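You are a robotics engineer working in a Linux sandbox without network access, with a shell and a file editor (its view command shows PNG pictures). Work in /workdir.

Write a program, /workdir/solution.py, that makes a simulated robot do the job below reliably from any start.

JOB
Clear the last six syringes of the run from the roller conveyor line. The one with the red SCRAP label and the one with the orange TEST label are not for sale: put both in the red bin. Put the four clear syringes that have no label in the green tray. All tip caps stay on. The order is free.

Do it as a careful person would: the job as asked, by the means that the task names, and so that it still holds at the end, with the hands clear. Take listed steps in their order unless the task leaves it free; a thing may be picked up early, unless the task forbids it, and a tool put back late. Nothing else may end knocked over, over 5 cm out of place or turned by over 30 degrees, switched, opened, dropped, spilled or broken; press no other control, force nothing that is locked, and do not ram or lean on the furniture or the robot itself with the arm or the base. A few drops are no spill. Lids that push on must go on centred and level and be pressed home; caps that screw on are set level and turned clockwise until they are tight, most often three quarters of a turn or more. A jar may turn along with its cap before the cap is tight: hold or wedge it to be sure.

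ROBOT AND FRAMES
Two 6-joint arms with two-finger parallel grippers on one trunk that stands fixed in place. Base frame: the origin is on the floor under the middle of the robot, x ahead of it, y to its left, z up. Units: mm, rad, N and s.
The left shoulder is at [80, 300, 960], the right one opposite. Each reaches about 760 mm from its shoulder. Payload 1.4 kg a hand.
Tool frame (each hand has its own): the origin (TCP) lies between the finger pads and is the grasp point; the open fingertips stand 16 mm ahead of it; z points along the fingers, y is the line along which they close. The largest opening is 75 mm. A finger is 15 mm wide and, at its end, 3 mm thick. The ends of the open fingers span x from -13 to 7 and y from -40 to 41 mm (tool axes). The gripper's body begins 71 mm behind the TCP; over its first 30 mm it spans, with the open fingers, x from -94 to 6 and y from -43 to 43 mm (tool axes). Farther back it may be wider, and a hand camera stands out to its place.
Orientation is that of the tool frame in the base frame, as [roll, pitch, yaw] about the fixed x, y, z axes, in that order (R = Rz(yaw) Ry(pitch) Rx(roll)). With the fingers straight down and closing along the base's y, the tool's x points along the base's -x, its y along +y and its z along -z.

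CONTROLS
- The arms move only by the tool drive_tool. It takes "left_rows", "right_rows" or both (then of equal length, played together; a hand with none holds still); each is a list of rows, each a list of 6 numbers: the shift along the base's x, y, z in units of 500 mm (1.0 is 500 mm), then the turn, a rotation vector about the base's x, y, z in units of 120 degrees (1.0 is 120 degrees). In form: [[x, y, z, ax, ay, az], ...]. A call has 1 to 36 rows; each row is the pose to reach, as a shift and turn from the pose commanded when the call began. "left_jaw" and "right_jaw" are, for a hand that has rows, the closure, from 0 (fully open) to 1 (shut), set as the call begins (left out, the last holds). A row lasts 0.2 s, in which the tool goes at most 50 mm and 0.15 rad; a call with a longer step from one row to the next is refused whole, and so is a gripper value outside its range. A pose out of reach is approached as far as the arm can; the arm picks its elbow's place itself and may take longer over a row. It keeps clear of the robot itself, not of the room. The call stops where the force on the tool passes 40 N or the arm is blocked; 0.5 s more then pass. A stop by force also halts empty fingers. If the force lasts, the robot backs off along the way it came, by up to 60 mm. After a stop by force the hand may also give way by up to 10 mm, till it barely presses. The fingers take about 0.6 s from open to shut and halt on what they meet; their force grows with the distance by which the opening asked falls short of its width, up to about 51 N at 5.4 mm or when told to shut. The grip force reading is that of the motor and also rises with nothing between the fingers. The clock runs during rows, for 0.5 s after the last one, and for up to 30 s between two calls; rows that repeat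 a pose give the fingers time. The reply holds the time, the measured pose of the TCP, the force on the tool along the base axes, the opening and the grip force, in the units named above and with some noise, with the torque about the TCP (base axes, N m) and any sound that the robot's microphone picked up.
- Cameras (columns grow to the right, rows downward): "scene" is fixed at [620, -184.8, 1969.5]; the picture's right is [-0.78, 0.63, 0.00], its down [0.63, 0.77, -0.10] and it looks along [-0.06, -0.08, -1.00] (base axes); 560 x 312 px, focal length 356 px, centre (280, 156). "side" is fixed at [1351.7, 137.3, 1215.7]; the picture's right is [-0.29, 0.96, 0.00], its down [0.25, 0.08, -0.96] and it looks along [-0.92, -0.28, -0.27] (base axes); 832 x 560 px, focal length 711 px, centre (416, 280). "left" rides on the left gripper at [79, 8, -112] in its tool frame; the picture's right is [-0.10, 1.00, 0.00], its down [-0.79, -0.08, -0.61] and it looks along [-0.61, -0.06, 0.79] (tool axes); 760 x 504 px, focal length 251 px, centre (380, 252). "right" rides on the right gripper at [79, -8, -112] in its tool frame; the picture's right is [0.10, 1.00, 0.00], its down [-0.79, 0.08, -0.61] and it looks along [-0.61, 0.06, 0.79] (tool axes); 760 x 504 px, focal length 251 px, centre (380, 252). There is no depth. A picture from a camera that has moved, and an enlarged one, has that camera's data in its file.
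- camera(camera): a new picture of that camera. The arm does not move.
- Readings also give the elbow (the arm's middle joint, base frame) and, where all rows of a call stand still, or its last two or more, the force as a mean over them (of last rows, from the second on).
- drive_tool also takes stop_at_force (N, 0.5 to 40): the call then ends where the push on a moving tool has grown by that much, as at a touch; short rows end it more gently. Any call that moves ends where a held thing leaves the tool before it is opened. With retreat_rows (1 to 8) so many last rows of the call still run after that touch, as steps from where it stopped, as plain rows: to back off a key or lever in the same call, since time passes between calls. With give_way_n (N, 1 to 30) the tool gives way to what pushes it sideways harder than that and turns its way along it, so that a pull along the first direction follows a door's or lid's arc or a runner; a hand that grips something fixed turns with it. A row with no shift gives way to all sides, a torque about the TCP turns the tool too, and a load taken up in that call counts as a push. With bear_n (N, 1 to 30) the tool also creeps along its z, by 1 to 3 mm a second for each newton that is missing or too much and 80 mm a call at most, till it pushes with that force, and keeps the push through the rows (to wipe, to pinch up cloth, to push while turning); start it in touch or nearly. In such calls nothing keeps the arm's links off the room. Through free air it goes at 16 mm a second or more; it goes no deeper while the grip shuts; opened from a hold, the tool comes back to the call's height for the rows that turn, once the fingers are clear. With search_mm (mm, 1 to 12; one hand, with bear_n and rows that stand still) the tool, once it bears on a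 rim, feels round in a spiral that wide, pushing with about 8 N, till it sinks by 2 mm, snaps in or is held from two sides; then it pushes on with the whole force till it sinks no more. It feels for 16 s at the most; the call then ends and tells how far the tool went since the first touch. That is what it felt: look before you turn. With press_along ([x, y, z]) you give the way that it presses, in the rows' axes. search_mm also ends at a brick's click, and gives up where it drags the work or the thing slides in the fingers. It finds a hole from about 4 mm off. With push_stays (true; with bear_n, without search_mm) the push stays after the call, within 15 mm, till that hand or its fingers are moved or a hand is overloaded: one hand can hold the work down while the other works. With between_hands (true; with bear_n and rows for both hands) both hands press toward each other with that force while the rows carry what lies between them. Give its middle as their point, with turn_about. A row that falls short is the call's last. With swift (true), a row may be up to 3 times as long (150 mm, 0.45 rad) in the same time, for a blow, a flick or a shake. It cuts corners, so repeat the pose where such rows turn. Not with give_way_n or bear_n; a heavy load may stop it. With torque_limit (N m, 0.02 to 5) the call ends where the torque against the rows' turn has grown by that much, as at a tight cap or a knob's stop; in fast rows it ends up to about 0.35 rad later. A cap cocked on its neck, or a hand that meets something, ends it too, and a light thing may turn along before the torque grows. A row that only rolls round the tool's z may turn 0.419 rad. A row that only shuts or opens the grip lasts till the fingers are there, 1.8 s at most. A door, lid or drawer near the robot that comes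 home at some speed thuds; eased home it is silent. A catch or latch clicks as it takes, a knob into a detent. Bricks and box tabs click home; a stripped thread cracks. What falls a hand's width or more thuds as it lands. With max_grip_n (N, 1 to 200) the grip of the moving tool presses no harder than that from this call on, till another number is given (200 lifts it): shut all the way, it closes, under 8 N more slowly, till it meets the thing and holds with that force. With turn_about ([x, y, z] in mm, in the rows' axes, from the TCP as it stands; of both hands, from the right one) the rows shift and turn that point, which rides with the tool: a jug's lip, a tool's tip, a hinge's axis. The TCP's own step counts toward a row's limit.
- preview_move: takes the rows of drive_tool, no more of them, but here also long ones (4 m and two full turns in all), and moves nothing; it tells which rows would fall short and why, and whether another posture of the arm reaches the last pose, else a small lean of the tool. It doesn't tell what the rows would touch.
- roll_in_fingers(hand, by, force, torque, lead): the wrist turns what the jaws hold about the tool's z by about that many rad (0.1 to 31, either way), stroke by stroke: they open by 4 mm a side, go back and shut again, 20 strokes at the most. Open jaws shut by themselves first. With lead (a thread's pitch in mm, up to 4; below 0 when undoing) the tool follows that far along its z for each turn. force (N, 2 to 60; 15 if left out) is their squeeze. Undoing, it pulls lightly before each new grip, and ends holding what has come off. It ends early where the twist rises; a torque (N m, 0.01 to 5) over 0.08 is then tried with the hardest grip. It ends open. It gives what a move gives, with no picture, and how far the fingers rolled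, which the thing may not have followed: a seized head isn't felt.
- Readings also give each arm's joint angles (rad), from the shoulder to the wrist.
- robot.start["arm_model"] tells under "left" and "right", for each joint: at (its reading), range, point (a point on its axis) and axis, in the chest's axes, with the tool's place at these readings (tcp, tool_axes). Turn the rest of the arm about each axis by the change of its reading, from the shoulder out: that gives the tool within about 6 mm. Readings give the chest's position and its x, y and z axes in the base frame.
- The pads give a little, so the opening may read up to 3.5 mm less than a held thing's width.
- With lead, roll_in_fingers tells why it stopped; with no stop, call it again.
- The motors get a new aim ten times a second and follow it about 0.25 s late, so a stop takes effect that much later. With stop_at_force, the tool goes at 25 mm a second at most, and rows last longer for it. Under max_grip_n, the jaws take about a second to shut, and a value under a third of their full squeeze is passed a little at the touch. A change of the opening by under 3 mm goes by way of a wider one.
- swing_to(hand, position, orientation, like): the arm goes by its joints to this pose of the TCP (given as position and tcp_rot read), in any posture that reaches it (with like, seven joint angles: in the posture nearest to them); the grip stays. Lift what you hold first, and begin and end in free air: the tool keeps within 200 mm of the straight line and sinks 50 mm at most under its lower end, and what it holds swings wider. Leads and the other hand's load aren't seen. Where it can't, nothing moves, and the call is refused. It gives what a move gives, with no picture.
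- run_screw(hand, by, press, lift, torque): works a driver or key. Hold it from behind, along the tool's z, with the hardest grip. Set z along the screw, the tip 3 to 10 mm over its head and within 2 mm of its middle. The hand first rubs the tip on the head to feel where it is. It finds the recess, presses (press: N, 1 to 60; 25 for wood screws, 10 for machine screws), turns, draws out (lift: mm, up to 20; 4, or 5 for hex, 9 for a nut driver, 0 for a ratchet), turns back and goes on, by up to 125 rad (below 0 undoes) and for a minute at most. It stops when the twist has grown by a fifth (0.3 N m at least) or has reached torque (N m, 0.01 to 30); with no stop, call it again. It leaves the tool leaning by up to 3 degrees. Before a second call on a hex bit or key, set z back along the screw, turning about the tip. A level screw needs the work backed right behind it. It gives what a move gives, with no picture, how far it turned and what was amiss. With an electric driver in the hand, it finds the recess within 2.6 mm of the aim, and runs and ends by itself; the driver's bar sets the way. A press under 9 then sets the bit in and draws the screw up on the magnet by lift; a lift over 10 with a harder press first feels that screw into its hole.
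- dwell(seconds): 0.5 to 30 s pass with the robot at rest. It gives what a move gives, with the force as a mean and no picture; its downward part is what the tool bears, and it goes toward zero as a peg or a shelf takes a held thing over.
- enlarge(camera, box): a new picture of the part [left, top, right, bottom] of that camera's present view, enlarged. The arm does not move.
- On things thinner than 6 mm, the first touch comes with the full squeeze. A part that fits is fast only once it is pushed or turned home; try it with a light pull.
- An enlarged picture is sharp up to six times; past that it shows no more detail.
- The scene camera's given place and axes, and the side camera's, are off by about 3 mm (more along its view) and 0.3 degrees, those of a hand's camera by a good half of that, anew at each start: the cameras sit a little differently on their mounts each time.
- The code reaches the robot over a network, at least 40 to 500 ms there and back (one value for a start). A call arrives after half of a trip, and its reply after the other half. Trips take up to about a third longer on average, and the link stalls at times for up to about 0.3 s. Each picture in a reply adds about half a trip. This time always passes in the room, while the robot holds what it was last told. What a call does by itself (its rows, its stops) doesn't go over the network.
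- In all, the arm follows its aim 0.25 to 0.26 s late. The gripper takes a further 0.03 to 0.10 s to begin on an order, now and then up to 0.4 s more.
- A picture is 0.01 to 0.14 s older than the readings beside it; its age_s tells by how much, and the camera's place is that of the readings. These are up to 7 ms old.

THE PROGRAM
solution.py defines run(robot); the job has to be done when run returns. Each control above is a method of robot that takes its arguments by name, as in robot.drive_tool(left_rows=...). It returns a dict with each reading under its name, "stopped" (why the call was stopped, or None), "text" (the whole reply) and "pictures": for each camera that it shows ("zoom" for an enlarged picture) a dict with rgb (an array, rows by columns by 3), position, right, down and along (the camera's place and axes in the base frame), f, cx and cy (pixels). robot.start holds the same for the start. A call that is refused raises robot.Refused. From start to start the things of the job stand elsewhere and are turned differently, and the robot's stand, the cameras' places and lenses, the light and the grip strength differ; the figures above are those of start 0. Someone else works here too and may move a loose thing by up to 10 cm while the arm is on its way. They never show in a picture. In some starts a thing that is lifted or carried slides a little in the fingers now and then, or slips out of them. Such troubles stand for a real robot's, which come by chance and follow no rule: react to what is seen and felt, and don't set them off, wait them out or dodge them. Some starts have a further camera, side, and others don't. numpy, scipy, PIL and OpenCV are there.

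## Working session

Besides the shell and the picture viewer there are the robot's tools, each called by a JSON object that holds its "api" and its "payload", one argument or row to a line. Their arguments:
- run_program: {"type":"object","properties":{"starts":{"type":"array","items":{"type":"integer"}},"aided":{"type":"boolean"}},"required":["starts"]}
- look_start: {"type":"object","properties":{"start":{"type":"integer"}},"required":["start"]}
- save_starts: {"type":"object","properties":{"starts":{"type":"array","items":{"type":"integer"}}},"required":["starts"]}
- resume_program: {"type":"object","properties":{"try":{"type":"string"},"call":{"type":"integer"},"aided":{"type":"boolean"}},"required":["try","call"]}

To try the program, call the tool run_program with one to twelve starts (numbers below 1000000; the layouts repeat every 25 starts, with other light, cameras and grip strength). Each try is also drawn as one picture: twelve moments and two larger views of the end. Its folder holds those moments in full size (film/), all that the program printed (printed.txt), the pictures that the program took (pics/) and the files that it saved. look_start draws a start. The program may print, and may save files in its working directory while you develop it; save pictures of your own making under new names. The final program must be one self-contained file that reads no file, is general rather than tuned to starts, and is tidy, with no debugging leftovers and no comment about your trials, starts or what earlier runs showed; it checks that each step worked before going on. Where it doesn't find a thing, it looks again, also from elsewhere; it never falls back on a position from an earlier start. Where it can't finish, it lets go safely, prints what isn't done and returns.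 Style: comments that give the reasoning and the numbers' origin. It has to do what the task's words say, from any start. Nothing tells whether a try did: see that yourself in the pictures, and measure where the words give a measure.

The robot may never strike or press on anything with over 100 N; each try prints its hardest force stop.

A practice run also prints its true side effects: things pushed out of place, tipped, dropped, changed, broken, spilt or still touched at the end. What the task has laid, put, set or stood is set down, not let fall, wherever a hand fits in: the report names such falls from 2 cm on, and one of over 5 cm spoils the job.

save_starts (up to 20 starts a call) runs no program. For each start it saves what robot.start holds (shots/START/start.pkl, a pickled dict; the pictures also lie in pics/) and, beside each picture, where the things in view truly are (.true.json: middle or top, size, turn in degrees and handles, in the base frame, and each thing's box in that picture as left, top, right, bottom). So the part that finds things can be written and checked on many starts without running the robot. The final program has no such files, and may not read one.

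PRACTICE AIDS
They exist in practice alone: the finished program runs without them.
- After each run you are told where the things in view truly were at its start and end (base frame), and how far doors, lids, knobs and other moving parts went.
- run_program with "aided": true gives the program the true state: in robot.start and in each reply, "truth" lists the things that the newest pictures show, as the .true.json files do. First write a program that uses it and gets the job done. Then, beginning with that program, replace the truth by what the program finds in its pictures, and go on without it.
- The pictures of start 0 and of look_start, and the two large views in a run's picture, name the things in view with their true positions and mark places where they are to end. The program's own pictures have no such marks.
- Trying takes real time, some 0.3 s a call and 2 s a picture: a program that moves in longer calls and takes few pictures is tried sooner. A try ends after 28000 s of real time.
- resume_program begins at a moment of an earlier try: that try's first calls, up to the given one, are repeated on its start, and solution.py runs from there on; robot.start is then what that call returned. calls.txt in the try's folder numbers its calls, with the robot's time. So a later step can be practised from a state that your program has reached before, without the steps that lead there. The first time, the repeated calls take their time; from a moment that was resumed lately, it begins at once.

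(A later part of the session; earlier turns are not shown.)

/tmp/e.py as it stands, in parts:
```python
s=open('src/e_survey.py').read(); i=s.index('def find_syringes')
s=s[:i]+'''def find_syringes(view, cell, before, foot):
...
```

{"api": "run_program", "payload": {
  "starts": [200,213,206,207,211,214,201,220,223,210,222,219]
}}

```text
start 200: the program ran to its end; ended at 325 s after 251 calls; force stops 0; side effects: none; picture: runs/021_start200/film.png
truly, at the start (base frame, mm): syringe middle [770.0, -316.0, 890.0], turned 45.0 degrees; syringe tray middle [683.0, -89.0, 872.0], turned 115.0 degrees; syringe middle [680.0, -405.0, 890.0], turned 45.0 degrees; syringe middle [634.0, -450.0, 890.0], turned 45.0 degrees; syringe middle [589.0, -495.0, 890.0], turned 45.0 degrees; test syringe middle [722.0, -357.0, 890.0], turned -135.0 degrees; reject bin middle [573.0, 42.0, 897.0], turned 135.0 degrees; scrap syringe middle [542.0, -537.0, 890.0], turned -135.0 degrees; sponge middle [530.0, 219.0, 876.0]; tip cap middle [543.0, -448.0, 891.0], turned 45.0 degrees; tip cap middle [495.0, -490.0, 890.0], turned -135.0 degrees; tip cap middle [587.0, -403.0, 891.0], turned 45.0 degrees; tip cap middle [633.0, -359.0, 891.0], turned 45.0 degrees; roller chain middle [641.0, -434.0, 879.0], slid to -0.0 (shut -4.0, open 36.0); tip cap middle [675.0, -311.0, 890.0], turned -135.0 degrees; syringe plunger middle [604.0, -510.0, 890.0], slid to 0.0 (shut 0.0, open 66.0)
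truly, at the end (base frame, mm): syringe middle [668.0, -30.0, 875.0], turned 114.0 degrees; syringe tray middle [682.0, -85.0, 872.0], turned 114.0 degrees; syringe middle [683.0, -59.0, 876.0], turned 112.0 degrees; syringe middle [696.0, -91.0, 877.0], turned 111.0 degrees; syringe middle [711.0, -122.0, 878.0], turned 114.0 degrees; test syringe middle [562.0, 70.0, 875.0], turned -50.0 degrees; reject bin middle [573.0, 42.0, 897.0], turned 135.0 degrees; scrap syringe middle [592.0, 39.0, 875.0], turned -46.0 degrees; sponge middle [530.0, 219.0, 876.0]; syringe plunger middle [578.0, 84.0, 876.0], slid to 0.0 (shut 0.0, open 66.0); tip cap middle [512.0, 27.0, 872.0], turned -50.0 degrees; syringe plunger middle [607.0, 54.0, 876.0], slid to 0.0 (shut 0.0, open 66.0); tip cap middle [545.0, -7.0, 872.0], turned -46.0 degrees; kitchen scale middle [746.0, 350.0, 869.0], turned 135.0 degrees; kitchen scale tare button middle [768.0, 450.0, 879.0], slid to -0.0 (shut 0.0, open 2.0); tip cap middle [607.0, -56.0, 873.0], turned 114.0 degrees
truly, parts that move: roller chain slides from -4 (shut) to 36 (open) mm: -0 at the start, -0 to -0 on the way, -0 at the end; syringe plunger slides from 0 (shut) to 66 (open) mm: 0 at the start, 0 to 0 on the way, 0 at the end; kitchen scale tare button slides from 0 (shut) to 2 (open) mm: -0 at the start, -0 to -0 on the way, -0 at the end; conveyor emergency stop slides from 0 (shut) to 8 (open) mm: 0 at the start, 0 to 0 on the way, 0 at the end
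Done: 4 of 4 syringes seen in the green tray.
Done: 2 of 2 syringes seen in the red bin.

start 213: the program ran to its end; ended at 409 s after 262 calls; force stops 0; side effects: none; picture: runs/021_start213/film.png
truly, at the start (base frame, mm): syringe middle [770.0, -316.0, 890.0], turned 45.0 degrees; syringe tray middle [659.0, -92.0, 870.0], turned 135.0 degrees; syringe middle [680.0, -405.0, 890.0], turned 45.0 degrees; syringe middle [634.0, -450.0, 890.0], turned 45.0 degrees; syringe middle [589.0, -495.0, 890.0], turned 45.0 degrees; test syringe middle [722.0, -357.0, 890.0], turned -135.0 degrees; reject bin middle [497.0, 47.0, 897.0], turned -145.0 degrees; scrap syringe middle [542.0, -537.0, 890.0], turned -135.0 degrees; sponge middle [530.0, 219.0, 876.0]; tip cap middle [543.0, -448.0, 891.0], turned 45.0 degrees; tip cap middle [495.0, -490.0, 890.0], turned -135.0 degrees; tip cap middle [587.0, -403.0, 891.0], turned 45.0 degrees; tip cap middle [633.0, -359.0, 891.0], turned 45.0 degrees; roller chain middle [641.0, -434.0, 879.0], slid to -0.0 (shut -4.0, open 36.0); tip cap middle [675.0, -311.0, 890.0], turned -135.0 degrees; syringe plunger middle [604.0, -510.0, 890.0], slid to 0.0 (shut 0.0, open 66.0)
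truly, at the end (base frame, mm): syringe middle [698.0, -120.0, 875.0], turned 135.0 degrees; syringe tray middle [655.0, -87.0, 870.0], turned 134.0 degrees; syringe middle [650.0, -68.0, 875.0], turned 134.0 degrees; syringe middle [675.0, -96.0, 875.0], turned 133.0 degrees; syringe middle [629.0, -46.0, 875.0], turned 134.0 degrees; test syringe middle [483.0, 48.0, 875.0], turned 42.0 degrees; reject bin middle [495.0, 44.0, 897.0], turned -146.0 degrees; scrap syringe middle [504.0, 62.0, 875.0], turned -137.0 degrees; sponge middle [530.0, 219.0, 876.0]; syringe plunger middle [490.0, 79.0, 876.0], slid to -0.0 (shut 0.0, open 66.0); syringe plunger middle [469.0, 64.0, 876.0], slid to -0.0 (shut 0.0, open 66.0); tip cap middle [546.0, 12.0, 872.0], turned -137.0 degrees; tip cap middle [526.0, -2.0, 872.0], turned 42.0 degrees; kitchen scale middle [746.0, 350.0, 869.0], turned 135.0 degrees; tip cap middle [581.0, -92.0, 872.0], turned 134.0 degrees; kitchen scale tare button middle [768.0, 450.0, 879.0], slid to -0.0 (shut 0.0, open 2.0)
truly, parts that move: roller chain slides from -4 (shut) to 36 (open) mm: -0 at the start, -0 to -0 on the way, -0 at the end; syringe plunger slides from 0 (shut) to 66 (open) mm: 0 at the start, 0 to 0 on the way, -0 at the end; kitchen scale tare button slides from 0 (shut) to 2 (open) mm: -0 at the start, -0 to -0 on the way, -0 at the end; conveyor emergency stop slides from 0 (shut) to 8 (open) mm: 0 at the start, 0 to 0 on the way, 0 at the end
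Done: 4 of 4 syringes seen in the green tray.
Done: 2 of 2 syringes seen in the red bin.

start 206: the program ran to its end; ended at 340 s after 194 calls; force stops 0; side effects: none; picture: runs/021_start206/film.png
truly, at the start (base frame, mm): syringe middle [471.0, -568.0, 890.0], turned 0.0 degrees; syringe tray middle [568.0, -341.0, 870.0], turned 2.0 degrees; syringe middle [344.0, -567.0, 890.0], turned 0.0 degrees; syringe middle [281.0, -566.0, 890.0], turned 0.0 degrees; syringe middle [217.0, -567.0, 890.0], turned 0.0 degrees; test syringe middle [408.0, -563.0, 890.0], turned 180.0 degrees; reject bin middle [585.0, -175.0, 897.0], turned 90.0 degrees; scrap syringe middle [154.0, -563.0, 890.0], turned 180.0 degrees; tip cap middle [153.0, -497.0, 890.0], turned 180.0 degrees; syringe plunger middle [154.0, -584.0, 890.0], slid to -0.0 (shut 0.0, open 66.0); tip cap middle [217.0, -501.0, 891.0], turned 0.0 degrees; syringe plunger middle [217.0, -588.0, 890.0], slid to 0.0 (shut 0.0, open 66.0); tip cap middle [281.0, -500.0, 891.0], turned 0.0 degrees; syringe plunger middle [281.0, -587.0, 890.0], slid to 0.0 (shut 0.0, open 66.0); roller chain middle [296.0, -560.0, 879.0], slid to -0.0 (shut -4.0, open 36.0); tip cap middle [344.0, -501.0, 891.0], turned 0.0 degrees
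truly, at the end (base frame, mm): syringe middle [546.0, -350.0, 875.0], turned 7.0 degrees; syringe tray middle [568.0, -341.0, 870.0], turned 2.0 degrees; syringe middle [583.0, -355.0, 875.0], turned 0.0 degrees; syringe middle [621.0, -346.0, 875.0], turned -1.0 degrees; syringe middle [520.0, -332.0, 875.0], turned -178.0 degrees; test syringe middle [597.0, -148.0, 875.0], turned -84.0 degrees; reject bin middle [585.0, -175.0, 897.0], turned 90.0 degrees; scrap syringe middle [596.0, -189.0, 875.0], turned -90.0 degrees; tip cap middle [531.0, -145.0, 872.0], turned -84.0 degrees; tip cap middle [530.0, -190.0, 872.0], turned -90.0 degrees; syringe plunger middle [519.0, -311.0, 876.0], slid to 0.0 (shut 0.0, open 66.0); tip cap middle [546.0, -284.0, 872.0], turned 7.0 degrees; sponge middle [680.0, -20.0, 876.0]; syringe plunger middle [618.0, -149.0, 876.0], slid to -0.0 (shut 0.0, open 66.0); tip cap middle [583.0, -289.0, 872.0], turned 0.0 degrees; syringe plunger middle [617.0, -189.0, 876.0], slid to -0.0 (shut 0.0, open 66.0)
truly, parts that move: syringe plunger slides from 0 (shut) to 66 (open) mm: -0 at the start, -0 to -0 on the way, -0 at the end; roller chain slides from -4 (shut) to 36 (open) mm: -0 at the start, -0 to -0 on the way, -0 at the end; conveyor emergency stop slides from 0 (shut) to 8 (open) mm: 0 at the start, 0 to 0 on the way, 0 at the end; speed dial turns from 0 (shut) to 100 (open) degrees: 50 at the start, 50 to 50 on the way, 50 at the end
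Done: 4 of 4 syringes seen in the green tray.
Done: 2 of 2 syringes seen in the red bin.

start 207: the program ran to its end; ended at 278 s after 201 calls; force stops 0; side effects: none; picture: runs/021_start207/film.png
truly, at the start (base frame, mm): syringe middle [471.0, -568.0, 890.0], turned 0.0 degrees; syringe tray middle [585.0, -330.0, 870.0], turned 90.0 degrees; syringe middle [344.0, -567.0, 890.0], turned 0.0 degrees; syringe middle [281.0, -566.0, 890.0], turned 0.0 degrees; syringe middle [217.0, -567.0, 890.0], turned 0.0 degrees; test syringe middle [408.0, -563.0, 890.0], turned 180.0 degrees; reject bin middle [567.0, -170.0, 897.0], turned 98.0 degrees; scrap syringe middle [154.0, -563.0, 890.0], turned 180.0 degrees; tip cap middle [153.0, -497.0, 890.0], turned 180.0 degrees; syringe plunger middle [154.0, -584.0, 890.0], slid to -0.0 (shut 0.0, open 66.0); tip cap middle [217.0, -501.0, 891.0], turned 0.0 degrees; syringe plunger middle [217.0, -588.0, 890.0], slid to 0.0 (shut 0.0, open 66.0); tip cap middle [281.0, -500.0, 891.0], turned 0.0 degrees; syringe plunger middle [281.0, -587.0, 890.0], slid to 0.0 (shut 0.0, open 66.0); roller chain middle [296.0, -560.0, 879.0], slid to -0.0 (shut -4.0, open 36.0); tip cap middle [344.0, -501.0, 891.0], turned 0.0 degrees
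truly, at the end (base frame, mm): syringe middle [593.0, -341.0, 875.0], turned 92.0 degrees; syringe tray middle [585.0, -330.0, 870.0], turned 90.0 degrees; syringe middle [593.0, -312.0, 875.0], turned 88.0 degrees; syringe middle [595.0, -277.0, 875.0], turned -69.0 degrees; syringe middle [595.0, -376.0, 875.0], turned 90.0 degrees; test syringe middle [576.0, -145.0, 875.0], turned -79.0 degrees; reject bin middle [567.0, -170.0, 897.0], turned 98.0 degrees; scrap syringe middle [582.0, -181.0, 875.0], turned -82.0 degrees; tip cap middle [511.0, -154.0, 872.0], turned -79.0 degrees; tip cap middle [516.0, -191.0, 872.0], turned -82.0 degrees; tip cap middle [529.0, -278.0, 872.0], turned -68.0 degrees; tip cap middle [527.0, -312.0, 872.0], turned 88.0 degrees; syringe plunger middle [597.0, -142.0, 876.0], slid to -0.0 (shut 0.0, open 66.0); tip cap middle [527.0, -342.0, 872.0], turned 92.0 degrees; syringe plunger middle [602.0, -177.0, 876.0], slid to -0.0 (shut 0.0, open 66.0); sponge middle [680.0, -20.0, 876.0]
truly, parts that move: syringe plunger slides from 0 (shut) to 66 (open) mm: -0 at the start, -0 to -0 on the way, -0 at the end; roller chain slides from -4 (shut) to 36 (open) mm: -0 at the start, -0 to -0 on the way, -0 at the end; speed dial turns from 0 (shut) to 100 (open) degrees: 50 at the start, 50 to 50 on the way, 50 at the end; conveyor emergency stop slides from 0 (shut) to 8 (open) mm: 0 at the start, 0 to 0 on the way, 0 at the end
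Done: 4 of 4 syringes seen in the green tray.
Done: 2 of 2 syringes seen in the red bin.

start 211: the program ran to its end; ended at 317 s after 191 calls; force stops 0; side effects: none; picture: runs/021_start211/film.png
truly, at the start (base frame, mm): syringe middle [471.0, -618.0, 890.0], turned 0.0 degrees; syringe tray middle [576.0, -397.0, 870.0], turned -81.0 degrees; syringe middle [344.0, -617.0, 890.0], turned 0.0 degrees; syringe middle [281.0, -616.0, 890.0], turned 0.0 degrees; syringe middle [217.0, -617.0, 890.0], turned 0.0 degrees; test syringe middle [408.0, -613.0, 890.0], turned 180.0 degrees; reject bin middle [533.0, -199.0, 897.0], turned 5.0 degrees; scrap syringe middle [154.0, -613.0, 890.0], turned 180.0 degrees; tip cap middle [153.0, -547.0, 890.0], turned 180.0 degrees; tip cap middle [217.0, -551.0, 891.0], turned 0.0 degrees; syringe plunger middle [154.0, -634.0, 890.0], slid to -0.0 (shut 0.0, open 66.0); syringe plunger middle [217.0, -638.0, 890.0], slid to 0.0 (shut 0.0, open 66.0); tip cap middle [281.0, -550.0, 891.0], turned 0.0 degrees; syringe plunger middle [281.0, -637.0, 890.0], slid to 0.0 (shut 0.0, open 66.0); roller chain middle [296.0, -610.0, 879.0], slid to -0.0 (shut -4.0, open 36.0); tip cap middle [344.0, -551.0, 891.0], turned 0.0 degrees
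truly, at the end (base frame, mm): syringe middle [588.0, -409.0, 875.0], turned 101.0 degrees; syringe tray middle [576.0, -397.0, 870.0], turned -81.0 degrees; syringe middle [585.0, -379.0, 875.0], turned 97.0 degrees; syringe middle [575.0, -351.0, 875.0], turned 96.0 degrees; syringe middle [595.0, -440.0, 875.0], turned 100.0 degrees; test syringe middle [563.0, -182.0, 875.0], turned 7.0 degrees; reject bin middle [533.0, -199.0, 897.0], turned 5.0 degrees; scrap syringe middle [534.0, -186.0, 875.0], turned 4.0 degrees; syringe plunger middle [532.0, -165.0, 876.0], slid to 0.0 (shut 0.0, open 66.0); syringe plunger middle [561.0, -161.0, 876.0], slid to -0.0 (shut 0.0, open 66.0); tip cap middle [540.0, -252.0, 872.0], turned 4.0 degrees; tip cap middle [569.0, -248.0, 872.0], turned 7.0 degrees; tip cap middle [510.0, -361.0, 872.0], turned 96.0 degrees; tip cap middle [520.0, -390.0, 872.0], turned 97.0 degrees
truly, parts that move: syringe plunger slides from 0 (shut) to 66 (open) mm: -0 at the start, -0 to -0 on the way, -0 at the end; roller chain slides from -4 (shut) to 36 (open) mm: -0 at the start, -0 to -0 on the way, -0 at the end; conveyor emergency stop slides from 0 (shut) to 8 (open) mm: 0 at the start, 0 to 0 on the way, 0 at the end; speed dial turns from 0 (shut) to 100 (open) degrees: 50 at the start, 50 to 50 on the way, 50 at the end
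Done: 4 of 4 syringes seen in the green tray.
Done: 2 of 2 syringes seen in the red bin.

start 214: the program ran to its end; ended at 286 s after 195 calls; force stops 0; side effects: none; picture: runs/021_start214/film.png
truly, at the start (base frame, mm): syringe middle [521.0, -568.0, 890.0], turned 0.0 degrees; syringe tray middle [606.0, -355.0, 870.0], turned -85.0 degrees; syringe middle [394.0, -567.0, 890.0], turned 0.0 degrees; syringe middle [331.0, -566.0, 890.0], turned 0.0 degrees; syringe middle [267.0, -567.0, 890.0], turned 0.0 degrees; test syringe middle [458.0, -563.0, 890.0], turned 180.0 degrees; reject bin middle [605.0, -140.0, 897.0], turned -179.0 degrees; scrap syringe middle [204.0, -563.0, 890.0], turned 180.0 degrees; syringe plunger middle [204.0, -584.0, 890.0], slid to -0.0 (shut 0.0, open 66.0); tip cap middle [203.0, -497.0, 890.0], turned 180.0 degrees; tip cap middle [267.0, -501.0, 891.0], turned 0.0 degrees; syringe plunger middle [267.0, -588.0, 890.0], slid to 0.0 (shut 0.0, open 66.0); tip cap middle [331.0, -500.0, 891.0], turned 0.0 degrees; syringe plunger middle [331.0, -587.0, 890.0], slid to 0.0 (shut 0.0, open 66.0); roller chain middle [346.0, -560.0, 879.0], slid to -0.0 (shut -4.0, open 36.0); tip cap middle [394.0, -501.0, 891.0], turned 0.0 degrees
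truly, at the end (base frame, mm): syringe middle [618.0, -366.0, 875.0], turned 97.0 degrees; syringe tray middle [606.0, -355.0, 870.0], turned -85.0 degrees; syringe middle [612.0, -307.0, 875.0], turned 96.0 degrees; syringe middle [619.0, -407.0, 875.0], turned 93.0 degrees; syringe middle [612.0, -334.0, 875.0], turned 96.0 degrees; test syringe middle [650.0, -130.0, 875.0], turned 3.0 degrees; reject bin middle [605.0, -140.0, 897.0], turned -179.0 degrees; scrap syringe middle [618.0, -132.0, 875.0], turned 8.0 degrees; tip cap middle [547.0, -315.0, 872.0], turned 95.0 degrees; syringe plunger middle [613.0, -112.0, 876.0], slid to -0.0 (shut 0.0, open 66.0); tip cap middle [546.0, -340.0, 872.0], turned 96.0 degrees
truly, parts that move: syringe plunger slides from 0 (shut) to 66 (open) mm: -0 at the start, -0 to -0 on the way, -0 at the end; roller chain slides from -4 (shut) to 36 (open) mm: -0 at the start, -0 to -0 on the way, -0 at the end; conveyor emergency stop slides from 0 (shut) to 8 (open) mm: 0 at the start, 0 to 0 on the way, 0 at the end
Done: 4 of 4 syringes seen in the green tray.
Done: 2 of 2 syringes seen in the red bin.

start 201: the program ran to its end; ended at 305 s after 187 calls; force stops 0; side effects: none; picture: runs/021_start201/film.png
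truly, at the start (base frame, mm): syringe middle [521.0, -568.0, 890.0], turned 0.0 degrees; syringe tray middle [636.0, -345.0, 870.0], turned 179.0 degrees; syringe middle [394.0, -567.0, 890.0], turned 0.0 degrees; syringe middle [331.0, -566.0, 890.0], turned 0.0 degrees; syringe middle [267.0, -567.0, 890.0], turned 0.0 degrees; test syringe middle [458.0, -563.0, 890.0], turned 180.0 degrees; reject bin middle [635.0, -175.0, 897.0], turned 90.0 degrees; scrap syringe middle [204.0, -563.0, 890.0], turned 180.0 degrees; syringe plunger middle [204.0, -584.0, 890.0], slid to -0.0 (shut 0.0, open 66.0); tip cap middle [203.0, -497.0, 890.0], turned 180.0 degrees; syringe plunger middle [267.0, -588.0, 890.0], slid to 0.0 (shut 0.0, open 66.0); tip cap middle [267.0, -501.0, 891.0], turned 0.0 degrees; syringe plunger middle [331.0, -587.0, 890.0], slid to 0.0 (shut 0.0, open 66.0); tip cap middle [331.0, -500.0, 891.0], turned 0.0 degrees; roller chain middle [346.0, -560.0, 879.0], slid to -0.0 (shut -4.0, open 36.0); syringe plunger middle [394.0, -588.0, 890.0], slid to -0.0 (shut 0.0, open 66.0)
truly, at the end (base frame, mm): syringe middle [587.0, -331.0, 875.0], turned 176.0 degrees; syringe tray middle [636.0, -345.0, 870.0], turned 179.0 degrees; syringe middle [618.0, -349.0, 875.0], turned -1.0 degrees; syringe middle [657.0, -337.0, 875.0], turned 158.0 degrees; syringe middle [687.0, -353.0, 875.0], turned 3.0 degrees; test syringe middle [648.0, -158.0, 875.0], turned -88.0 degrees; reject bin middle [635.0, -175.0, 897.0], turned 90.0 degrees; scrap syringe middle [637.0, -209.0, 875.0], turned 64.0 degrees; tip cap middle [572.0, -195.0, 872.0], turned 64.0 degrees; tip cap middle [582.0, -161.0, 872.0], turned -88.0 degrees
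truly, parts that move: syringe plunger slides from 0 (shut) to 66 (open) mm: -0 at the start, -0 to -0 on the way, 0 at the end; roller chain slides from -4 (shut) to 36 (open) mm: -0 at the start, -0 to -0 on the way, -0 at the end; speed dial turns from 0 (shut) to 100 (open) degrees: 50 at the start, 50 to 50 on the way, 50 at the end; conveyor emergency stop slides from 0 (shut) to 8 (open) mm: 0 at the start, 0 to 0 on the way, 0 at the end
Done: 4 of 4 syringes seen in the green tray.
Done: 2 of 2 syringes seen in the red bin.

start 220: the program ran to its end; ended at 267 s after 202 calls; force stops 0; side effects: none; picture: runs/021_start220/film.png
truly, at the start (base frame, mm): syringe middle [521.0, -568.0, 890.0], turned 0.0 degrees; syringe tray middle [625.0, -343.0, 870.0], turned 179.0 degrees; syringe middle [394.0, -567.0, 890.0], turned 0.0 degrees; syringe middle [331.0, -566.0, 890.0], turned 0.0 degrees; syringe middle [267.0, -567.0, 890.0], turned 0.0 degrees; test syringe middle [458.0, -563.0, 890.0], turned 180.0 degrees; reject bin middle [635.0, -175.0, 897.0], turned 90.0 degrees; scrap syringe middle [204.0, -563.0, 890.0], turned 180.0 degrees; tip cap middle [203.0, -497.0, 890.0], turned 180.0 degrees; syringe plunger middle [204.0, -584.0, 890.0], slid to -0.0 (shut 0.0, open 66.0); tip cap middle [267.0, -501.0, 891.0], turned 0.0 degrees; syringe plunger middle [267.0, -588.0, 890.0], slid to 0.0 (shut 0.0, open 66.0); tip cap middle [331.0, -500.0, 891.0], turned 0.0 degrees; syringe plunger middle [331.0, -587.0, 890.0], slid to 0.0 (shut 0.0, open 66.0); roller chain middle [346.0, -560.0, 879.0], slid to -0.0 (shut -4.0, open 36.0); tip cap middle [394.0, -501.0, 891.0], turned 0.0 degrees
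truly, at the end (base frame, mm): syringe middle [609.0, -340.0, 875.0], turned 177.0 degrees; syringe tray middle [625.0, -343.0, 870.0], turned 179.0 degrees; syringe middle [577.0, -330.0, 875.0], turned 173.0 degrees; syringe middle [640.0, -350.0, 875.0], turned -3.0 degrees; syringe middle [676.0, -336.0, 875.0], turned 175.0 degrees; test syringe middle [648.0, -165.0, 875.0], turned -88.0 degrees; reject bin middle [635.0, -175.0, 897.0], turned 90.0 degrees; scrap syringe middle [648.0, -203.0, 875.0], turned -85.0 degrees; tip cap middle [582.0, -165.0, 872.0], turned -88.0 degrees; tip cap middle [582.0, -209.0, 872.0], turned -85.0 degrees; syringe plunger middle [577.0, -309.0, 876.0], slid to 0.0 (shut 0.0, open 66.0)
truly, parts that move: syringe plunger slides from 0 (shut) to 66 (open) mm: -0 at the start, -0 to -0 on the way, 0 at the end; roller chain slides from -4 (shut) to 36 (open) mm: -0 at the start, -0 to -0 on the way, -0 at the end; conveyor emergency stop slides from 0 (shut) to 8 (open) mm: 0 at the start, 0 to 0 on the way, 0 at the end; speed dial turns from 0 (shut) to 100 (open) degrees: 50 at the start, 50 to 50 on the way, 50 at the end
Done: 4 of 4 syringes seen in the green tray.
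Done: 2 of 2 syringes seen in the red bin.

start 223: the program ran to its end; ended at 336 s after 197 calls; force stops 0; side effects: none; picture: runs/021_start223/film.png
truly, at the start (base frame, mm): syringe middle [571.0, -568.0, 890.0], turned 0.0 degrees; syringe tray middle [660.0, -332.0, 872.0], turned 18.0 degrees; syringe middle [444.0, -567.0, 890.0], turned 0.0 degrees; syringe middle [381.0, -566.0, 890.0], turned 0.0 degrees; syringe middle [317.0, -567.0, 890.0], turned 0.0 degrees; test syringe middle [508.0, -563.0, 890.0], turned 180.0 degrees; reject bin middle [651.0, -113.0, 897.0], turned -3.0 degrees; scrap syringe middle [254.0, -563.0, 890.0], turned 180.0 degrees; tip cap middle [253.0, -497.0, 890.0], turned 180.0 degrees; syringe plunger middle [254.0, -584.0, 890.0], slid to -0.0 (shut 0.0, open 66.0); tip cap middle [317.0, -501.0, 891.0], turned 0.0 degrees; syringe plunger middle [317.0, -588.0, 890.0], slid to 0.0 (shut 0.0, open 66.0); tip cap middle [381.0, -500.0, 891.0], turned 0.0 degrees; syringe plunger middle [381.0, -587.0, 890.0], slid to 0.0 (shut 0.0, open 66.0); roller chain middle [396.0, -560.0, 879.0], slid to -0.0 (shut -4.0, open 36.0); tip cap middle [444.0, -501.0, 891.0], turned 0.0 degrees
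truly, at the end (base frame, mm): syringe middle [618.0, -356.0, 877.0], turned 19.0 degrees; syringe tray middle [660.0, -332.0, 872.0], turned 18.0 degrees; syringe middle [682.0, -329.0, 877.0], turned 17.0 degrees; syringe middle [640.0, -326.0, 877.0], turned 39.0 degrees; syringe middle [704.0, -307.0, 876.0], turned -163.0 degrees; test syringe middle [698.0, -100.0, 875.0], turned -1.0 degrees; reject bin middle [651.0, -113.0, 897.0], turned -4.0 degrees; scrap syringe middle [665.0, -95.0, 875.0], turned 1.0 degrees
truly, parts that move: syringe plunger slides from 0 (shut) to 66 (open) mm: -0 at the start, -0 to -0 on the way, 0 at the end; roller chain slides from -4 (shut) to 36 (open) mm: -0 at the start, -0 to -0 on the way, -0 at the end; conveyor emergency stop slides from 0 (shut) to 8 (open) mm: 0 at the start, 0 to 0 on the way, 0 at the end; speed dial turns from 0 (shut) to 100 (open) degrees: 50 at the start, 50 to 50 on the way, 50 at the end
Done: 4 of 4 syringes seen in the green tray.
Done: 2 of 2 syringes seen in the red bin.

start 210: the program ran to its end; ended at 298 s after 201 calls; force stops 0; side effects: none; picture: runs/021_start210/film.png
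truly, at the start (base frame, mm): syringe middle [521.0, -568.0, 890.0], turned 0.0 degrees; syringe tray middle [621.0, -348.0, 872.0], turned -178.0 degrees; syringe middle [394.0, -567.0, 890.0], turned 0.0 degrees; syringe middle [331.0, -566.0, 890.0], turned 0.0 degrees; syringe middle [267.0, -567.0, 890.0], turned 0.0 degrees; test syringe middle [458.0, -563.0, 890.0], turned 180.0 degrees; reject bin middle [626.0, -175.0, 897.0], turned -91.0 degrees; scrap syringe middle [204.0, -563.0, 890.0], turned 180.0 degrees; tip cap middle [203.0, -497.0, 890.0], turned 180.0 degrees; syringe plunger middle [204.0, -584.0, 890.0], slid to -0.0 (shut 0.0, open 66.0); tip cap middle [267.0, -501.0, 891.0], turned 0.0 degrees; syringe plunger middle [267.0, -588.0, 890.0], slid to 0.0 (shut 0.0, open 66.0); tip cap middle [331.0, -500.0, 891.0], turned 0.0 degrees; syringe plunger middle [331.0, -587.0, 890.0], slid to 0.0 (shut 0.0, open 66.0); roller chain middle [346.0, -560.0, 879.0], slid to -0.0 (shut -4.0, open 36.0); tip cap middle [394.0, -501.0, 891.0], turned 0.0 degrees
truly, at the end (base frame, mm): syringe middle [574.0, -335.0, 876.0], turned -180.0 degrees; syringe tray middle [621.0, -348.0, 872.0], turned -178.0 degrees; syringe middle [598.0, -351.0, 877.0], turned 2.0 degrees; syringe middle [636.0, -334.0, 876.0], turned 13.0 degrees; syringe middle [672.0, -333.0, 876.0], turned -179.0 degrees; test syringe middle [643.0, -167.0, 875.0], turned -89.0 degrees; reject bin middle [626.0, -175.0, 897.0], turned -91.0 degrees; scrap syringe middle [644.0, -213.0, 875.0], turned -93.0 degrees; tip cap middle [577.0, -165.0, 872.0], turned -89.0 degrees; tip cap middle [578.0, -209.0, 872.0], turned -93.0 degrees; syringe plunger middle [575.0, -314.0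, 877.0], slid to 0.0 (shut 0.0, open 66.0); tip cap middle [596.0, -285.0, 873.0], turned 2.0 degrees
truly, parts that move: syringe plunger slides from 0 (shut) to 66 (open) mm: -0 at the start, -0 to -0 on the way, 0 at the end; roller chain slides from -4 (shut) to 36 (open) mm: -0 at the start, -0 to -0 on the way, -0 at the end; conveyor emergency stop slides from 0 (shut) to 8 (open) mm: 0 at the start, 0 to 0 on the way, 0 at the end; speed dial turns from 0 (shut) to 100 (open) degrees: 50 at the start, 50 to 50 on the way, 50 at the end
Done: 4 of 4 syringes seen in the green tray.
Done: 2 of 2 syringes seen in the red bin.

start 222: the program ran to its end; ended at 387 s after 207 calls; force stops 0; side effects: none; picture: runs/021_start222/film.png
truly, at the start (base frame, mm): syringe middle [521.0, -568.0, 890.0], turned 0.0 degrees; syringe tray middle [600.0, -331.0, 870.0], turned -168.0 degrees; syringe middle [394.0, -567.0, 890.0], turned 0.0 degrees; syringe middle [331.0, -566.0, 890.0], turned 0.0 degrees; syringe middle [267.0, -567.0, 890.0], turned 0.0 degrees; test syringe middle [458.0, -563.0, 890.0], turned 180.0 degrees; reject bin middle [586.0, -118.0, 897.0], turned -175.0 degrees; scrap syringe middle [204.0, -563.0, 890.0], turned 180.0 degrees; tip cap middle [203.0, -497.0, 890.0], turned 180.0 degrees; syringe plunger middle [204.0, -584.0, 890.0], slid to -0.0 (shut 0.0, open 66.0); tip cap middle [267.0, -501.0, 891.0], turned 0.0 degrees; syringe plunger middle [267.0, -588.0, 890.0], slid to 0.0 (shut 0.0, open 66.0); tip cap middle [331.0, -500.0, 891.0], turned 0.0 degrees; syringe plunger middle [331.0, -587.0, 890.0], slid to 0.0 (shut 0.0, open 66.0); roller chain middle [346.0, -560.0, 879.0], slid to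 -0.0 (shut -4.0, open 36.0); tip cap middle [394.0, -501.0, 891.0], turned 0.0 degrees
truly, at the end (base frame, mm): syringe middle [557.0, -349.0, 875.0], turned 14.0 degrees; syringe tray middle [600.0, -331.0, 870.0], turned -168.0 degrees; syringe middle [619.0, -334.0, 875.0], turned 11.0 degrees; syringe middle [642.0, -313.0, 875.0], turned 21.0 degrees; syringe middle [586.0, -323.0, 875.0], turned -168.0 degrees; test syringe middle [621.0, -105.0, 875.0], turned 12.0 degrees; reject bin middle [586.0, -118.0, 897.0], turned -174.0 degrees; scrap syringe middle [597.0, -105.0, 875.0], turned 17.0 degrees; tip cap middle [542.0, -284.0, 872.0], turned 14.0 degrees; syringe plunger middle [591.0, -85.0, 876.0], slid to 0.0 (shut 0.0, open 66.0); syringe plunger middle [617.0, -84.0, 876.0], slid to -0.0 (shut 0.0, open 66.0); tip cap middle [617.0, -168.0, 872.0], turned 17.0 degrees; syringe plunger middle [582.0, -302.0, 876.0], slid to 0.0 (shut 0.0, open 66.0); tip cap middle [605.0, -269.0, 872.0], turned 11.0 degrees; tip cap middle [635.0, -169.0, 872.0], turned 13.0 degrees
truly, parts that move: syringe plunger slides from 0 (shut) to 66 (open) mm: -0 at the start, -0 to -0 on the way, 0 at the end; roller chain slides from -4 (shut) to 36 (open) mm: -0 at the start, -0 to -0 on the way, -0 at the end; conveyor emergency stop slides from 0 (shut) to 8 (open) mm: 0 at the start, 0 to 0 on the way, 0 at the end; speed dial turns from 0 (shut) to 100 (open) degrees: 50 at the start, 50 to 50 on the way, 50 at the end
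Done: 4 of 4 syringes seen in the green tray.
Done: 2 of 2 syringes seen in the red bin.

start 219: the program ran to its end; ended at 265 s after 203 calls; force stops 0; side effects: none; picture: runs/021_start219/film.png
truly, at the start (base frame, mm): syringe middle [521.0, -568.0, 890.0], turned 0.0 degrees; syringe tray middle [633.0, -363.0, 870.0], turned -90.0 degrees; syringe middle [394.0, -567.0, 890.0], turned 0.0 degrees; syringe middle [331.0, -566.0, 890.0], turned 0.0 degrees; syringe middle [267.0, -567.0, 890.0], turned 0.0 degrees; test syringe middle [458.0, -563.0, 890.0], turned 180.0 degrees; reject bin middle [616.0, -176.0, 897.0], turned -83.0 degrees; scrap syringe middle [204.0, -563.0, 890.0], turned 180.0 degrees; tip cap middle [203.0, -497.0, 890.0], turned 180.0 degrees; syringe plunger middle [204.0, -584.0, 890.0], slid to -0.0 (shut 0.0, open 66.0); tip cap middle [267.0, -501.0, 891.0], turned 0.0 degrees; syringe plunger middle [267.0, -588.0, 890.0], slid to 0.0 (shut 0.0, open 66.0); tip cap middle [331.0, -500.0, 891.0], turned 0.0 degrees; syringe plunger middle [331.0, -587.0, 890.0], slid to 0.0 (shut 0.0, open 66.0); roller chain middle [346.0, -560.0, 879.0], slid to -0.0 (shut -4.0, open 36.0); tip cap middle [394.0, -501.0, 891.0], turned 0.0 degrees
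truly, at the end (base frame, mm): syringe middle [645.0, -377.0, 875.0], turned 91.0 degrees; syringe tray middle [632.0, -363.0, 870.0], turned -90.0 degrees; syringe middle [645.0, -343.0, 875.0], turned 88.0 degrees; syringe middle [639.0, -313.0, 875.0], turned 91.0 degrees; syringe middle [644.0, -410.0, 875.0], turned 91.0 degrees; test syringe middle [627.0, -163.0, 875.0], turned -81.0 degrees; reject bin middle [616.0, -176.0, 897.0], turned -83.0 degrees; scrap syringe middle [633.0, -193.0, 875.0], turned -96.0 degrees; tip cap middle [562.0, -172.0, 872.0], turned -81.0 degrees; tip cap middle [568.0, -205.0, 872.0], turned -97.0 degrees; tip cap middle [573.0, -314.0, 872.0], turned 91.0 degrees; tip cap middle [580.0, -342.0, 872.0], turned 88.0 degrees; syringe plunger middle [648.0, -161.0, 876.0], slid to -0.0 (shut 0.0, open 66.0)
truly, parts that move: syringe plunger slides from 0 (shut) to 66 (open) mm: -0 at the start, -0 to -0 on the way, -0 at the end; roller chain slides from -4 (shut) to 36 (open) mm: -0 at the start, -0 to -0 on the way, -0 at the end; conveyor emergency stop slides from 0 (shut) to 8 (open) mm: 0 at the start, 0 to 0 on the way, 0 at the end; speed dial turns from 0 (shut) to 100 (open) degrees: 50 at the start, 50 to 50 on the way, 50 at the end
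Done: 4 of 4 syringes seen in the green tray.
Done: 2 of 2 syringes seen in the red bin.
```

```bash
cd /workdir; grep -H -e TROUBLE -e CALL -e 'survey [0-5]' runs/021_*/notes.txt | cut -c1-150
```

```text
(no output)
```

View /workdir/runs/021_start213/film.png

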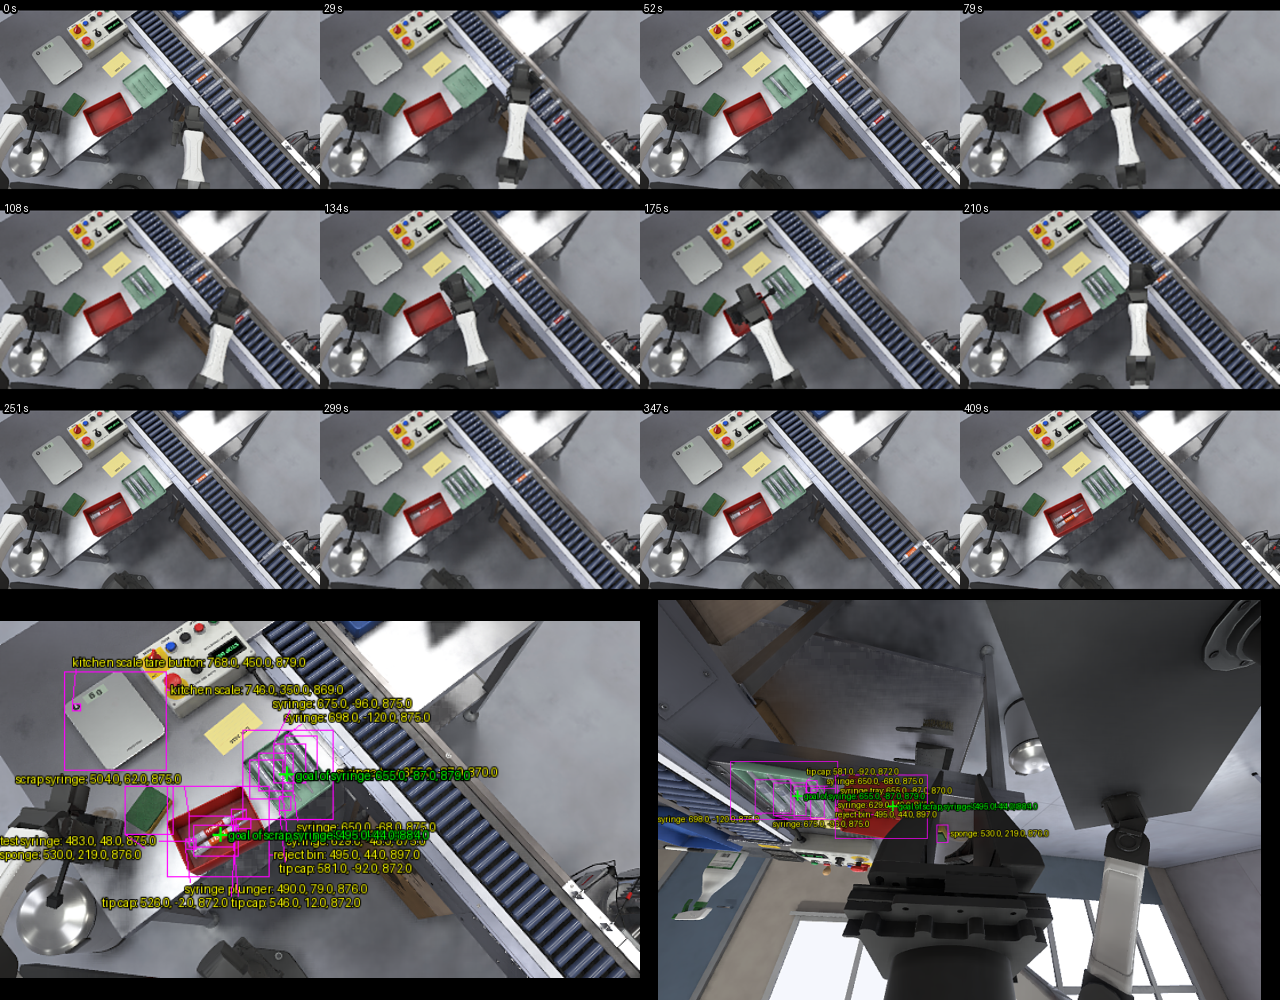

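```bash
cd /workdir; cat nudge.py | head -30; grep -e survey -e '---' -e release -e opened -e down runs/021_start213/notes.txt | cut -c1-130 | awk '{printf "%s | ", $0} /survey/ {print ""}' | sed 's/  */ /g' | cut -c1-900
```

```text
import pickle,glob,sys,numpy as np
for d in sorted(sum((glob.glob('/workdir/runs/%03d_*'%int(a)) for a in sys.argv[1:]),[])):
    try: L=pickle.load(open(d+'/log.pkl','rb'))['log']
    except Exception: continue
    last={}; prev=None; out=[]
    for e in L:
        for t in e.get('truth') or []:
            if t['name'] in('reject bin','syringe tray','sponge'):
                c=np.array(t['centre']+[t.get('yaw',0)]); l=last.setdefault(t['name'],c)
                if abs(c-l).max()>1.5: out.append('  %s call %d t%s %s rows%s jaw%s'%(t['name'],e['n'],e.get('time'),c-l,len(e['kw'].get('right_rows',[])),e['kw'].get('right_jaw'))); last[t['name']]=c
    print(d[-13:],*out,sep='\n')
 3.7 survey 6 [(662.0, -92.0, 45), (501.0, 46.0, 125)] | 
 3.7 --- [ 677. -397. 890.] False 18.0 | 28.5 release 10 [0. 0. 7.6] [ 25. -45. -0.] 42.0 | 34.8 release 10 [0. 0. 7.3] [ 25. -46. -0.] 43.0 | 38.1 release 9 [0. 0. 7.4] [ 25. -46. -0.] 44.0 | 39.7 down [-0.1 -0. -2.2] | 40.9 down [ 1.3 -0. 3.6] | 42.5 down [-0.2 0.7 0. ] | 45.0 opened 24.6 | 51.4 survey 6 [(662.0, -92.0, 45), (501.0, 46.0, 125)] | 
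 51.4 --- [ 631. -441. 890.] False 18.0 | 73.7 release 14 [ 0. 0. 11.8] [ 28. -47. 11.] 41.0 | 78.5 release 14 [-0. 0. 11.7] [ 28. -47. 11.] 41.0 | 81.8 release 14 [ 0. 0. 11.6] [ 28. -47. 11.] 42.0 | 83.4 down [ 1. 0.8 -1.1] | 84.7 down [ -2.1 -0.7 -12.2] | 86.0 down [3. 0.8 7.1] | 87.6 down [-2.4 1.2 -4.9] | 89.6 opened 24.7 | 96.1 survey 6 [(658.0, -88.0, 44), (501.0, 46.0, 125)] | 
 96.1 --- [ 586. -486. 890.] False 18.0 | 118.8 release 31 [ 0. 0. 18.9] [ 20. -46. 6.] 48.0 | 125.0 release 31 [ 0. 0. 18.9] [ 20. -47. 6.] 52.0 | 128.4 release 31 [ 0. 0. 18.9] [ 20. -47. 6.] 50.0 | 130.5 down [ 0.6 -1.2 4. ] | 132.3 opened 24.8 | 138.4 survey 6 [(658.0, -88.0, 44), (501.0, 46.0, 125)] | 
138.4 --- [ 539. -528. 890.] True 18.0 | 165.6 release 21 [ 0. 0. 10.3] [ 85. -32. 30.] 52.0 | 175.2 release 20 [ 0. 0. 10.3] [ 86. -32. 30.] 53.0 | 178.2 release 23 [ 0. 0. 10.4] [ 86. -32. 30.] 49.0 | 180.4 down [0.3 1.5 1.1] | 181.7 down [0.7 0.1 5.2] | 183.1 down [-2.1 0.3 -7.2] | 184.3 down [1.3 0.3 2.8] | 185.9 down [0.2 1.5 1.9] | 187.3 down [-1.3 -0.8 0.7] | 189.1 opened 24.7 | 196.6 survey 6 [(658.0, -88.0, 44), (501.0, 46.0, 125)] | 
196.6 --- [ 762. -303. 890.] False 7.5 | 228.1 release 8 [0. 0. 6.] [ 2. -45. -3.] 150.0 | 237.2 down [-1. 1.5 -3.5] | 238.4 down [-0.1 0.5 -0.2] | 239.8 down [0.3 0. 1.1] | 241.1 down [ 0.4 -0.6 0. ] | 243.2 opened 24.8 | 250.5 survey 6 [(658.0, -88.0, 44), (501.0, 46.0, 125)] | 
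250.5 --- [ 412. -671. 890.] False 18.0 | 274.4 release 31 [ 0. 0. 18.9] [ 28. -46. 24.] 36.0 | 282.6 release 31 [ 0. 0. 18.9] [ 28. -46. 24.] 35.0 | 285.4 release 31 [ 0. 0. 18.9] [ 28. -46. 24.] 35.0 | 287.1 down [-0.9 1.5 -2.3] | 288.3 down [0.2 0.7 2.1] | 289.7 down [-0.6 -1.2 -1.4] | 291.7 opened 24.9 | 298.8 survey 6 [(658.0, -88.0, 44), (501.0, 46.0, 125)] | 
298.8 --- [ 719. -349. 890.] True 7.5 | 325.7 release 8 [0. 0. 6.8] [ 1. -46. 0.] 152.0 | 334.5 down [ 2. -1.7 0.5] | 335.8 down [-0.8 0.6 -1.5] | 337.3 down [0.3 0.2 1.1] | 339.4 opened 25.0 | 347.0 survey 6 [(658.0, -88.0, 44), (501.0, 46.0, 125)] | 
347.0 --- [ 412. -671. 890.] True 18.0 | 373.6 release 37 [ 0. 0. 18.5] [ 95. -17. 24.] 51.0 | 385.0 release 35 [ 0. 0. 18.4] [ 95. -16. 24.] 53.0 | 388.2 release 35 [ 0. 0. 18.4] [ 95. -16. 24.] 52.0 | 390.2 down [-0.4 0.1 4.3] | 391.5 down [-0.6 -1.2 0.8] | 393.2 down [ 0. 1.2 -1.1] | 394.6 down [ 0.4 -0.5 -0.8] | 395.8 down [-1.6 0.4 -4.4] | 398.2 opened 24.8 | 404.8 survey 6 [(658.0, -88.0, 44), (499.0, 42.0, 124)] | 
```

```bash
cd /workdir; cat > t_down.py <<'E'
import glob,re,sys,numpy as np
last=[];alls=[]
for d in sorted(sum((glob.glob('runs/%03d_*'%int(a)) for a in sys.argv[1:]),[])):
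    seq=[]
    for l in open(d+'/notes.txt'):
        if ' down ' in l: seq.append([float(x) for x in re.findall(r'-?\d+\.?\d*',l[l.find('['):])])
        elif ' opened' in l and seq:
            last.append(seq[-1]); alls+=seq
            if seq[-1][2]<-4 or min(s[2] for s in seq)<-8: print(d,l.split()[0],[s[2] for s in seq])
            seq=[]
last=np.array(last);alls=np.array(alls)
print(len(last),np.percentile(last[:,2],[0,2,10,50,90,98,100]),np.percentile(np.linalg.norm(last[:,:2],axis=1),[50,90,98,100]))
print(len(alls),np.percentile(alls[:,2],[0,2,10,50,90,98,100]))
E
python t_down.py 17 19 21
```

```text
runs/017_start55 249.6 [-2.1, 1.8, -2.2, 6.2, -0.9, 2.3, -4.4]
runs/017_start62 128.7 [-8.9, -1.3, 1.5]
runs/019_start125 33.4 [-8.8, 1.0, 1.0]
runs/019_start125 68.5 [-10.3, 3.5, 2.7]
runs/019_start125 231.7 [-7.8, -8.5, 0.9]
runs/019_start73 100.0 [-7.1, -11.6, 3.3, -4.1, 6.4, 1.3]
runs/019_start73 193.3 [-11.0, 0.5, 1.2]
runs/019_start76 253.7 [3.0, -4.7]
runs/021_start200 67.6 [1.0, -2.9, -4.1]
runs/021_start200 104.2 [-9.4, 2.0, 4.2]
runs/021_start200 231.8 [-3.4, -9.3, 1.6]
runs/021_start213 89.6 [-1.1, -12.2, 7.1, -4.9]
runs/021_start213 398.2 [4.3, 0.8, -1.1, -0.8, -4.4]
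runs/021_start219 209.3 [-8.6, 4.6, -1.2]
runs/021_start220 44.7 [-10.2, 5.9, 2.9, -0.8, -1.5, 2.5, -0.4]
runs/021_start220 209.8 [-8.7, 4.1]
runs/021_start222 296.6 [-2.9, -9.5]
runs/021_start222 369.4 [-3.4, 0.0, 2.7, -1.3, 0.3, -4.1]
203 [-9.5   -4.388 -2.36   0.2    2.7    5.164  5.7  ] [0.85440037 1.61492986 2.36527048 2.68328157]
754 [-12.2    -7.576  -3.3     0.1     3.4     5.488   8.6  ]
```

```bash
cd /workdir; ls runs | cut -c1-3 | uniq -c | tr '\n' ' '; echo; grep -H -e TROUBLE -e 'CALL' runs/0{09,10,11,12,13,14,15,16,17,19}_*/notes.txt 2>/dev/null | cut -c6-150 | sed 's/notes.txt//' | head -50; grep -h ' load ' runs/021*/notes.txt | python -c "
import sys,re,numpy as np
a=np.array([[float(x) for x in re.findall(r'-?\d+\.?\d*',l.split('load')[1])] for l in sys.stdin]); print(len(a)); print(np.percentile(abs(a),[50,90,99,100],axis=0).round(2)); print(a[:,:2].min(0))"
```

```text
      1 003       1 004       1 005       1 006       1 007       6 008       1 009       1 010       8 011       6 012       4 013       3 014       6 015       4 016      12 017       6 018       8 019      10 020      12 021 
011_start25/: 20.8 TROUBLE the conveyor does not look as expected
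011_start25/: 39.5 TROUBLE a syringe is not where it was
011_start25/:198.7 TROUBLE the conveyor, the tray or the bin was not found
011_start25/:222.3 TROUBLE the conveyor, the tray or the bin was not found
011_start25/:246.7 TROUBLE the conveyor, the tray or the bin was not found
011_start25/:271.9 TROUBLE the conveyor, the tray or the bin was not found
011_start25/:296.6 TROUBLE the conveyor, the tray or the bin was not found
011_start25/:317.6 CALL 282 None 222.4]
011_start25/:320.6 TROUBLE the conveyor, the tray or the bin was not found
011_start25/:339.5 TROUBLE the conveyor, the tray or the bin was not found
011_start25/:358.1 TROUBLE the conveyor, the tray or the bin was not found
011_start25/:376.3 TROUBLE the conveyor, the tray or the bin was not found
011_start25/:394.9 TROUBLE the conveyor, the tray or the bin was not found
011_start30/: 55.3 TROUBLE the conveyor, the tray or the bin was not found
011_start30/: 81.1 TROUBLE the conveyor, the tray or the bin was not found
011_start30/:107.5 TROUBLE the conveyor, the tray or the bin was not found
011_start30/:132.5 TROUBLE the conveyor, the tray or the bin was not found
011_start30/:134.7 CALL 126 None .8, -351.1, 1220.7]
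011_start30/:135.5 CALL 127 None .9, -347.0, 1218.0]
011_start30/:161.0 TROUBLE the barrel is not between the fingers
011_start30/:180.3 TROUBLE the conveyor, the tray or the bin was not found
011_start30/:199.7 TROUBLE the conveyor, the tray or the bin was not found
011_start30/:219.2 TROUBLE the conveyor, the tray or the bin was not found
011_start30/:238.8 TROUBLE the conveyor, the tray or the bin was not found
011_start30/:258.4 TROUBLE the conveyor, the tray or the bin was not found
011_start34/: 15.4 TROUBLE the conveyor does not look as expected
011_start34/:188.7 TROUBLE the conveyor, the tray or the bin was not found
011_start34/:214.5 TROUBLE the conveyor, the tray or the bin was not found
011_start34/:228.7 CALL 189 None 218.7]
011_start34/:237.2 TROUBLE the conveyor, the tray or the bin was not found
011_start34/:255.6 TROUBLE the conveyor, the tray or the bin was not found
011_start34/:273.5 TROUBLE the conveyor, the tray or the bin was not found
011_start34/:291.9 TROUBLE the conveyor, the tray or the bin was not found
011_start34/:310.8 TROUBLE the conveyor, the tray or the bin was not found
011_start34/:329.3 TROUBLE the conveyor, the tray or the bin was not found
011_start34/:347.6 TROUBLE the conveyor, the tray or the bin was not found
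011_start34/:366.0 TROUBLE the conveyor, the tray or the bin was not found
011_start38/: 39.4 CALL 32 None , -186.5, 1118.7]
011_start38/: 60.4 TROUBLE a syringe is not where it was
011_start38/:129.0 TROUBLE a syringe is not where it was
011_start38/:193.5 TROUBLE a syringe is not where it was
011_start38/:211.6 TROUBLE the fingers cannot get at a syringe
011_start38/:263.6 TROUBLE the fingers cannot get at a syringe
011_start38/:276.8 TROUBLE the fingers cannot get at a syringe
011_start38/:290.2 TROUBLE the fingers cannot get at a syringe
011_start38/:304.0 TROUBLE the fingers cannot get at a syringe
012_start25/: 11.3 TROUBLE a syringe is not where it was
012_start25/: 28.9 TROUBLE a syringe is not where it was
012_start25/:244.4 CALL 195 stopped in row 3 (right hand): the held thing left the tool; the commanded pose is now the measured one e
012_start25/:244.4 TROUBLE a move was stopped (stopped in row 3 (right hand): the held thing left the tool; the commanded pose is now th
216
[[ 0.97  0.97  0.5   0.    0.2   0.    0.4   0.1 ]
 [ 1.    1.    1.5   0.1   0.7   0.    1.2   0.3 ]
 [ 1.    1.    3.61  0.3   1.1   0.    2.55  1.4 ]
 [ 1.    1.   10.6   0.4   1.2   0.2   3.3   2.7 ]]
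[0.55 0.77]
```

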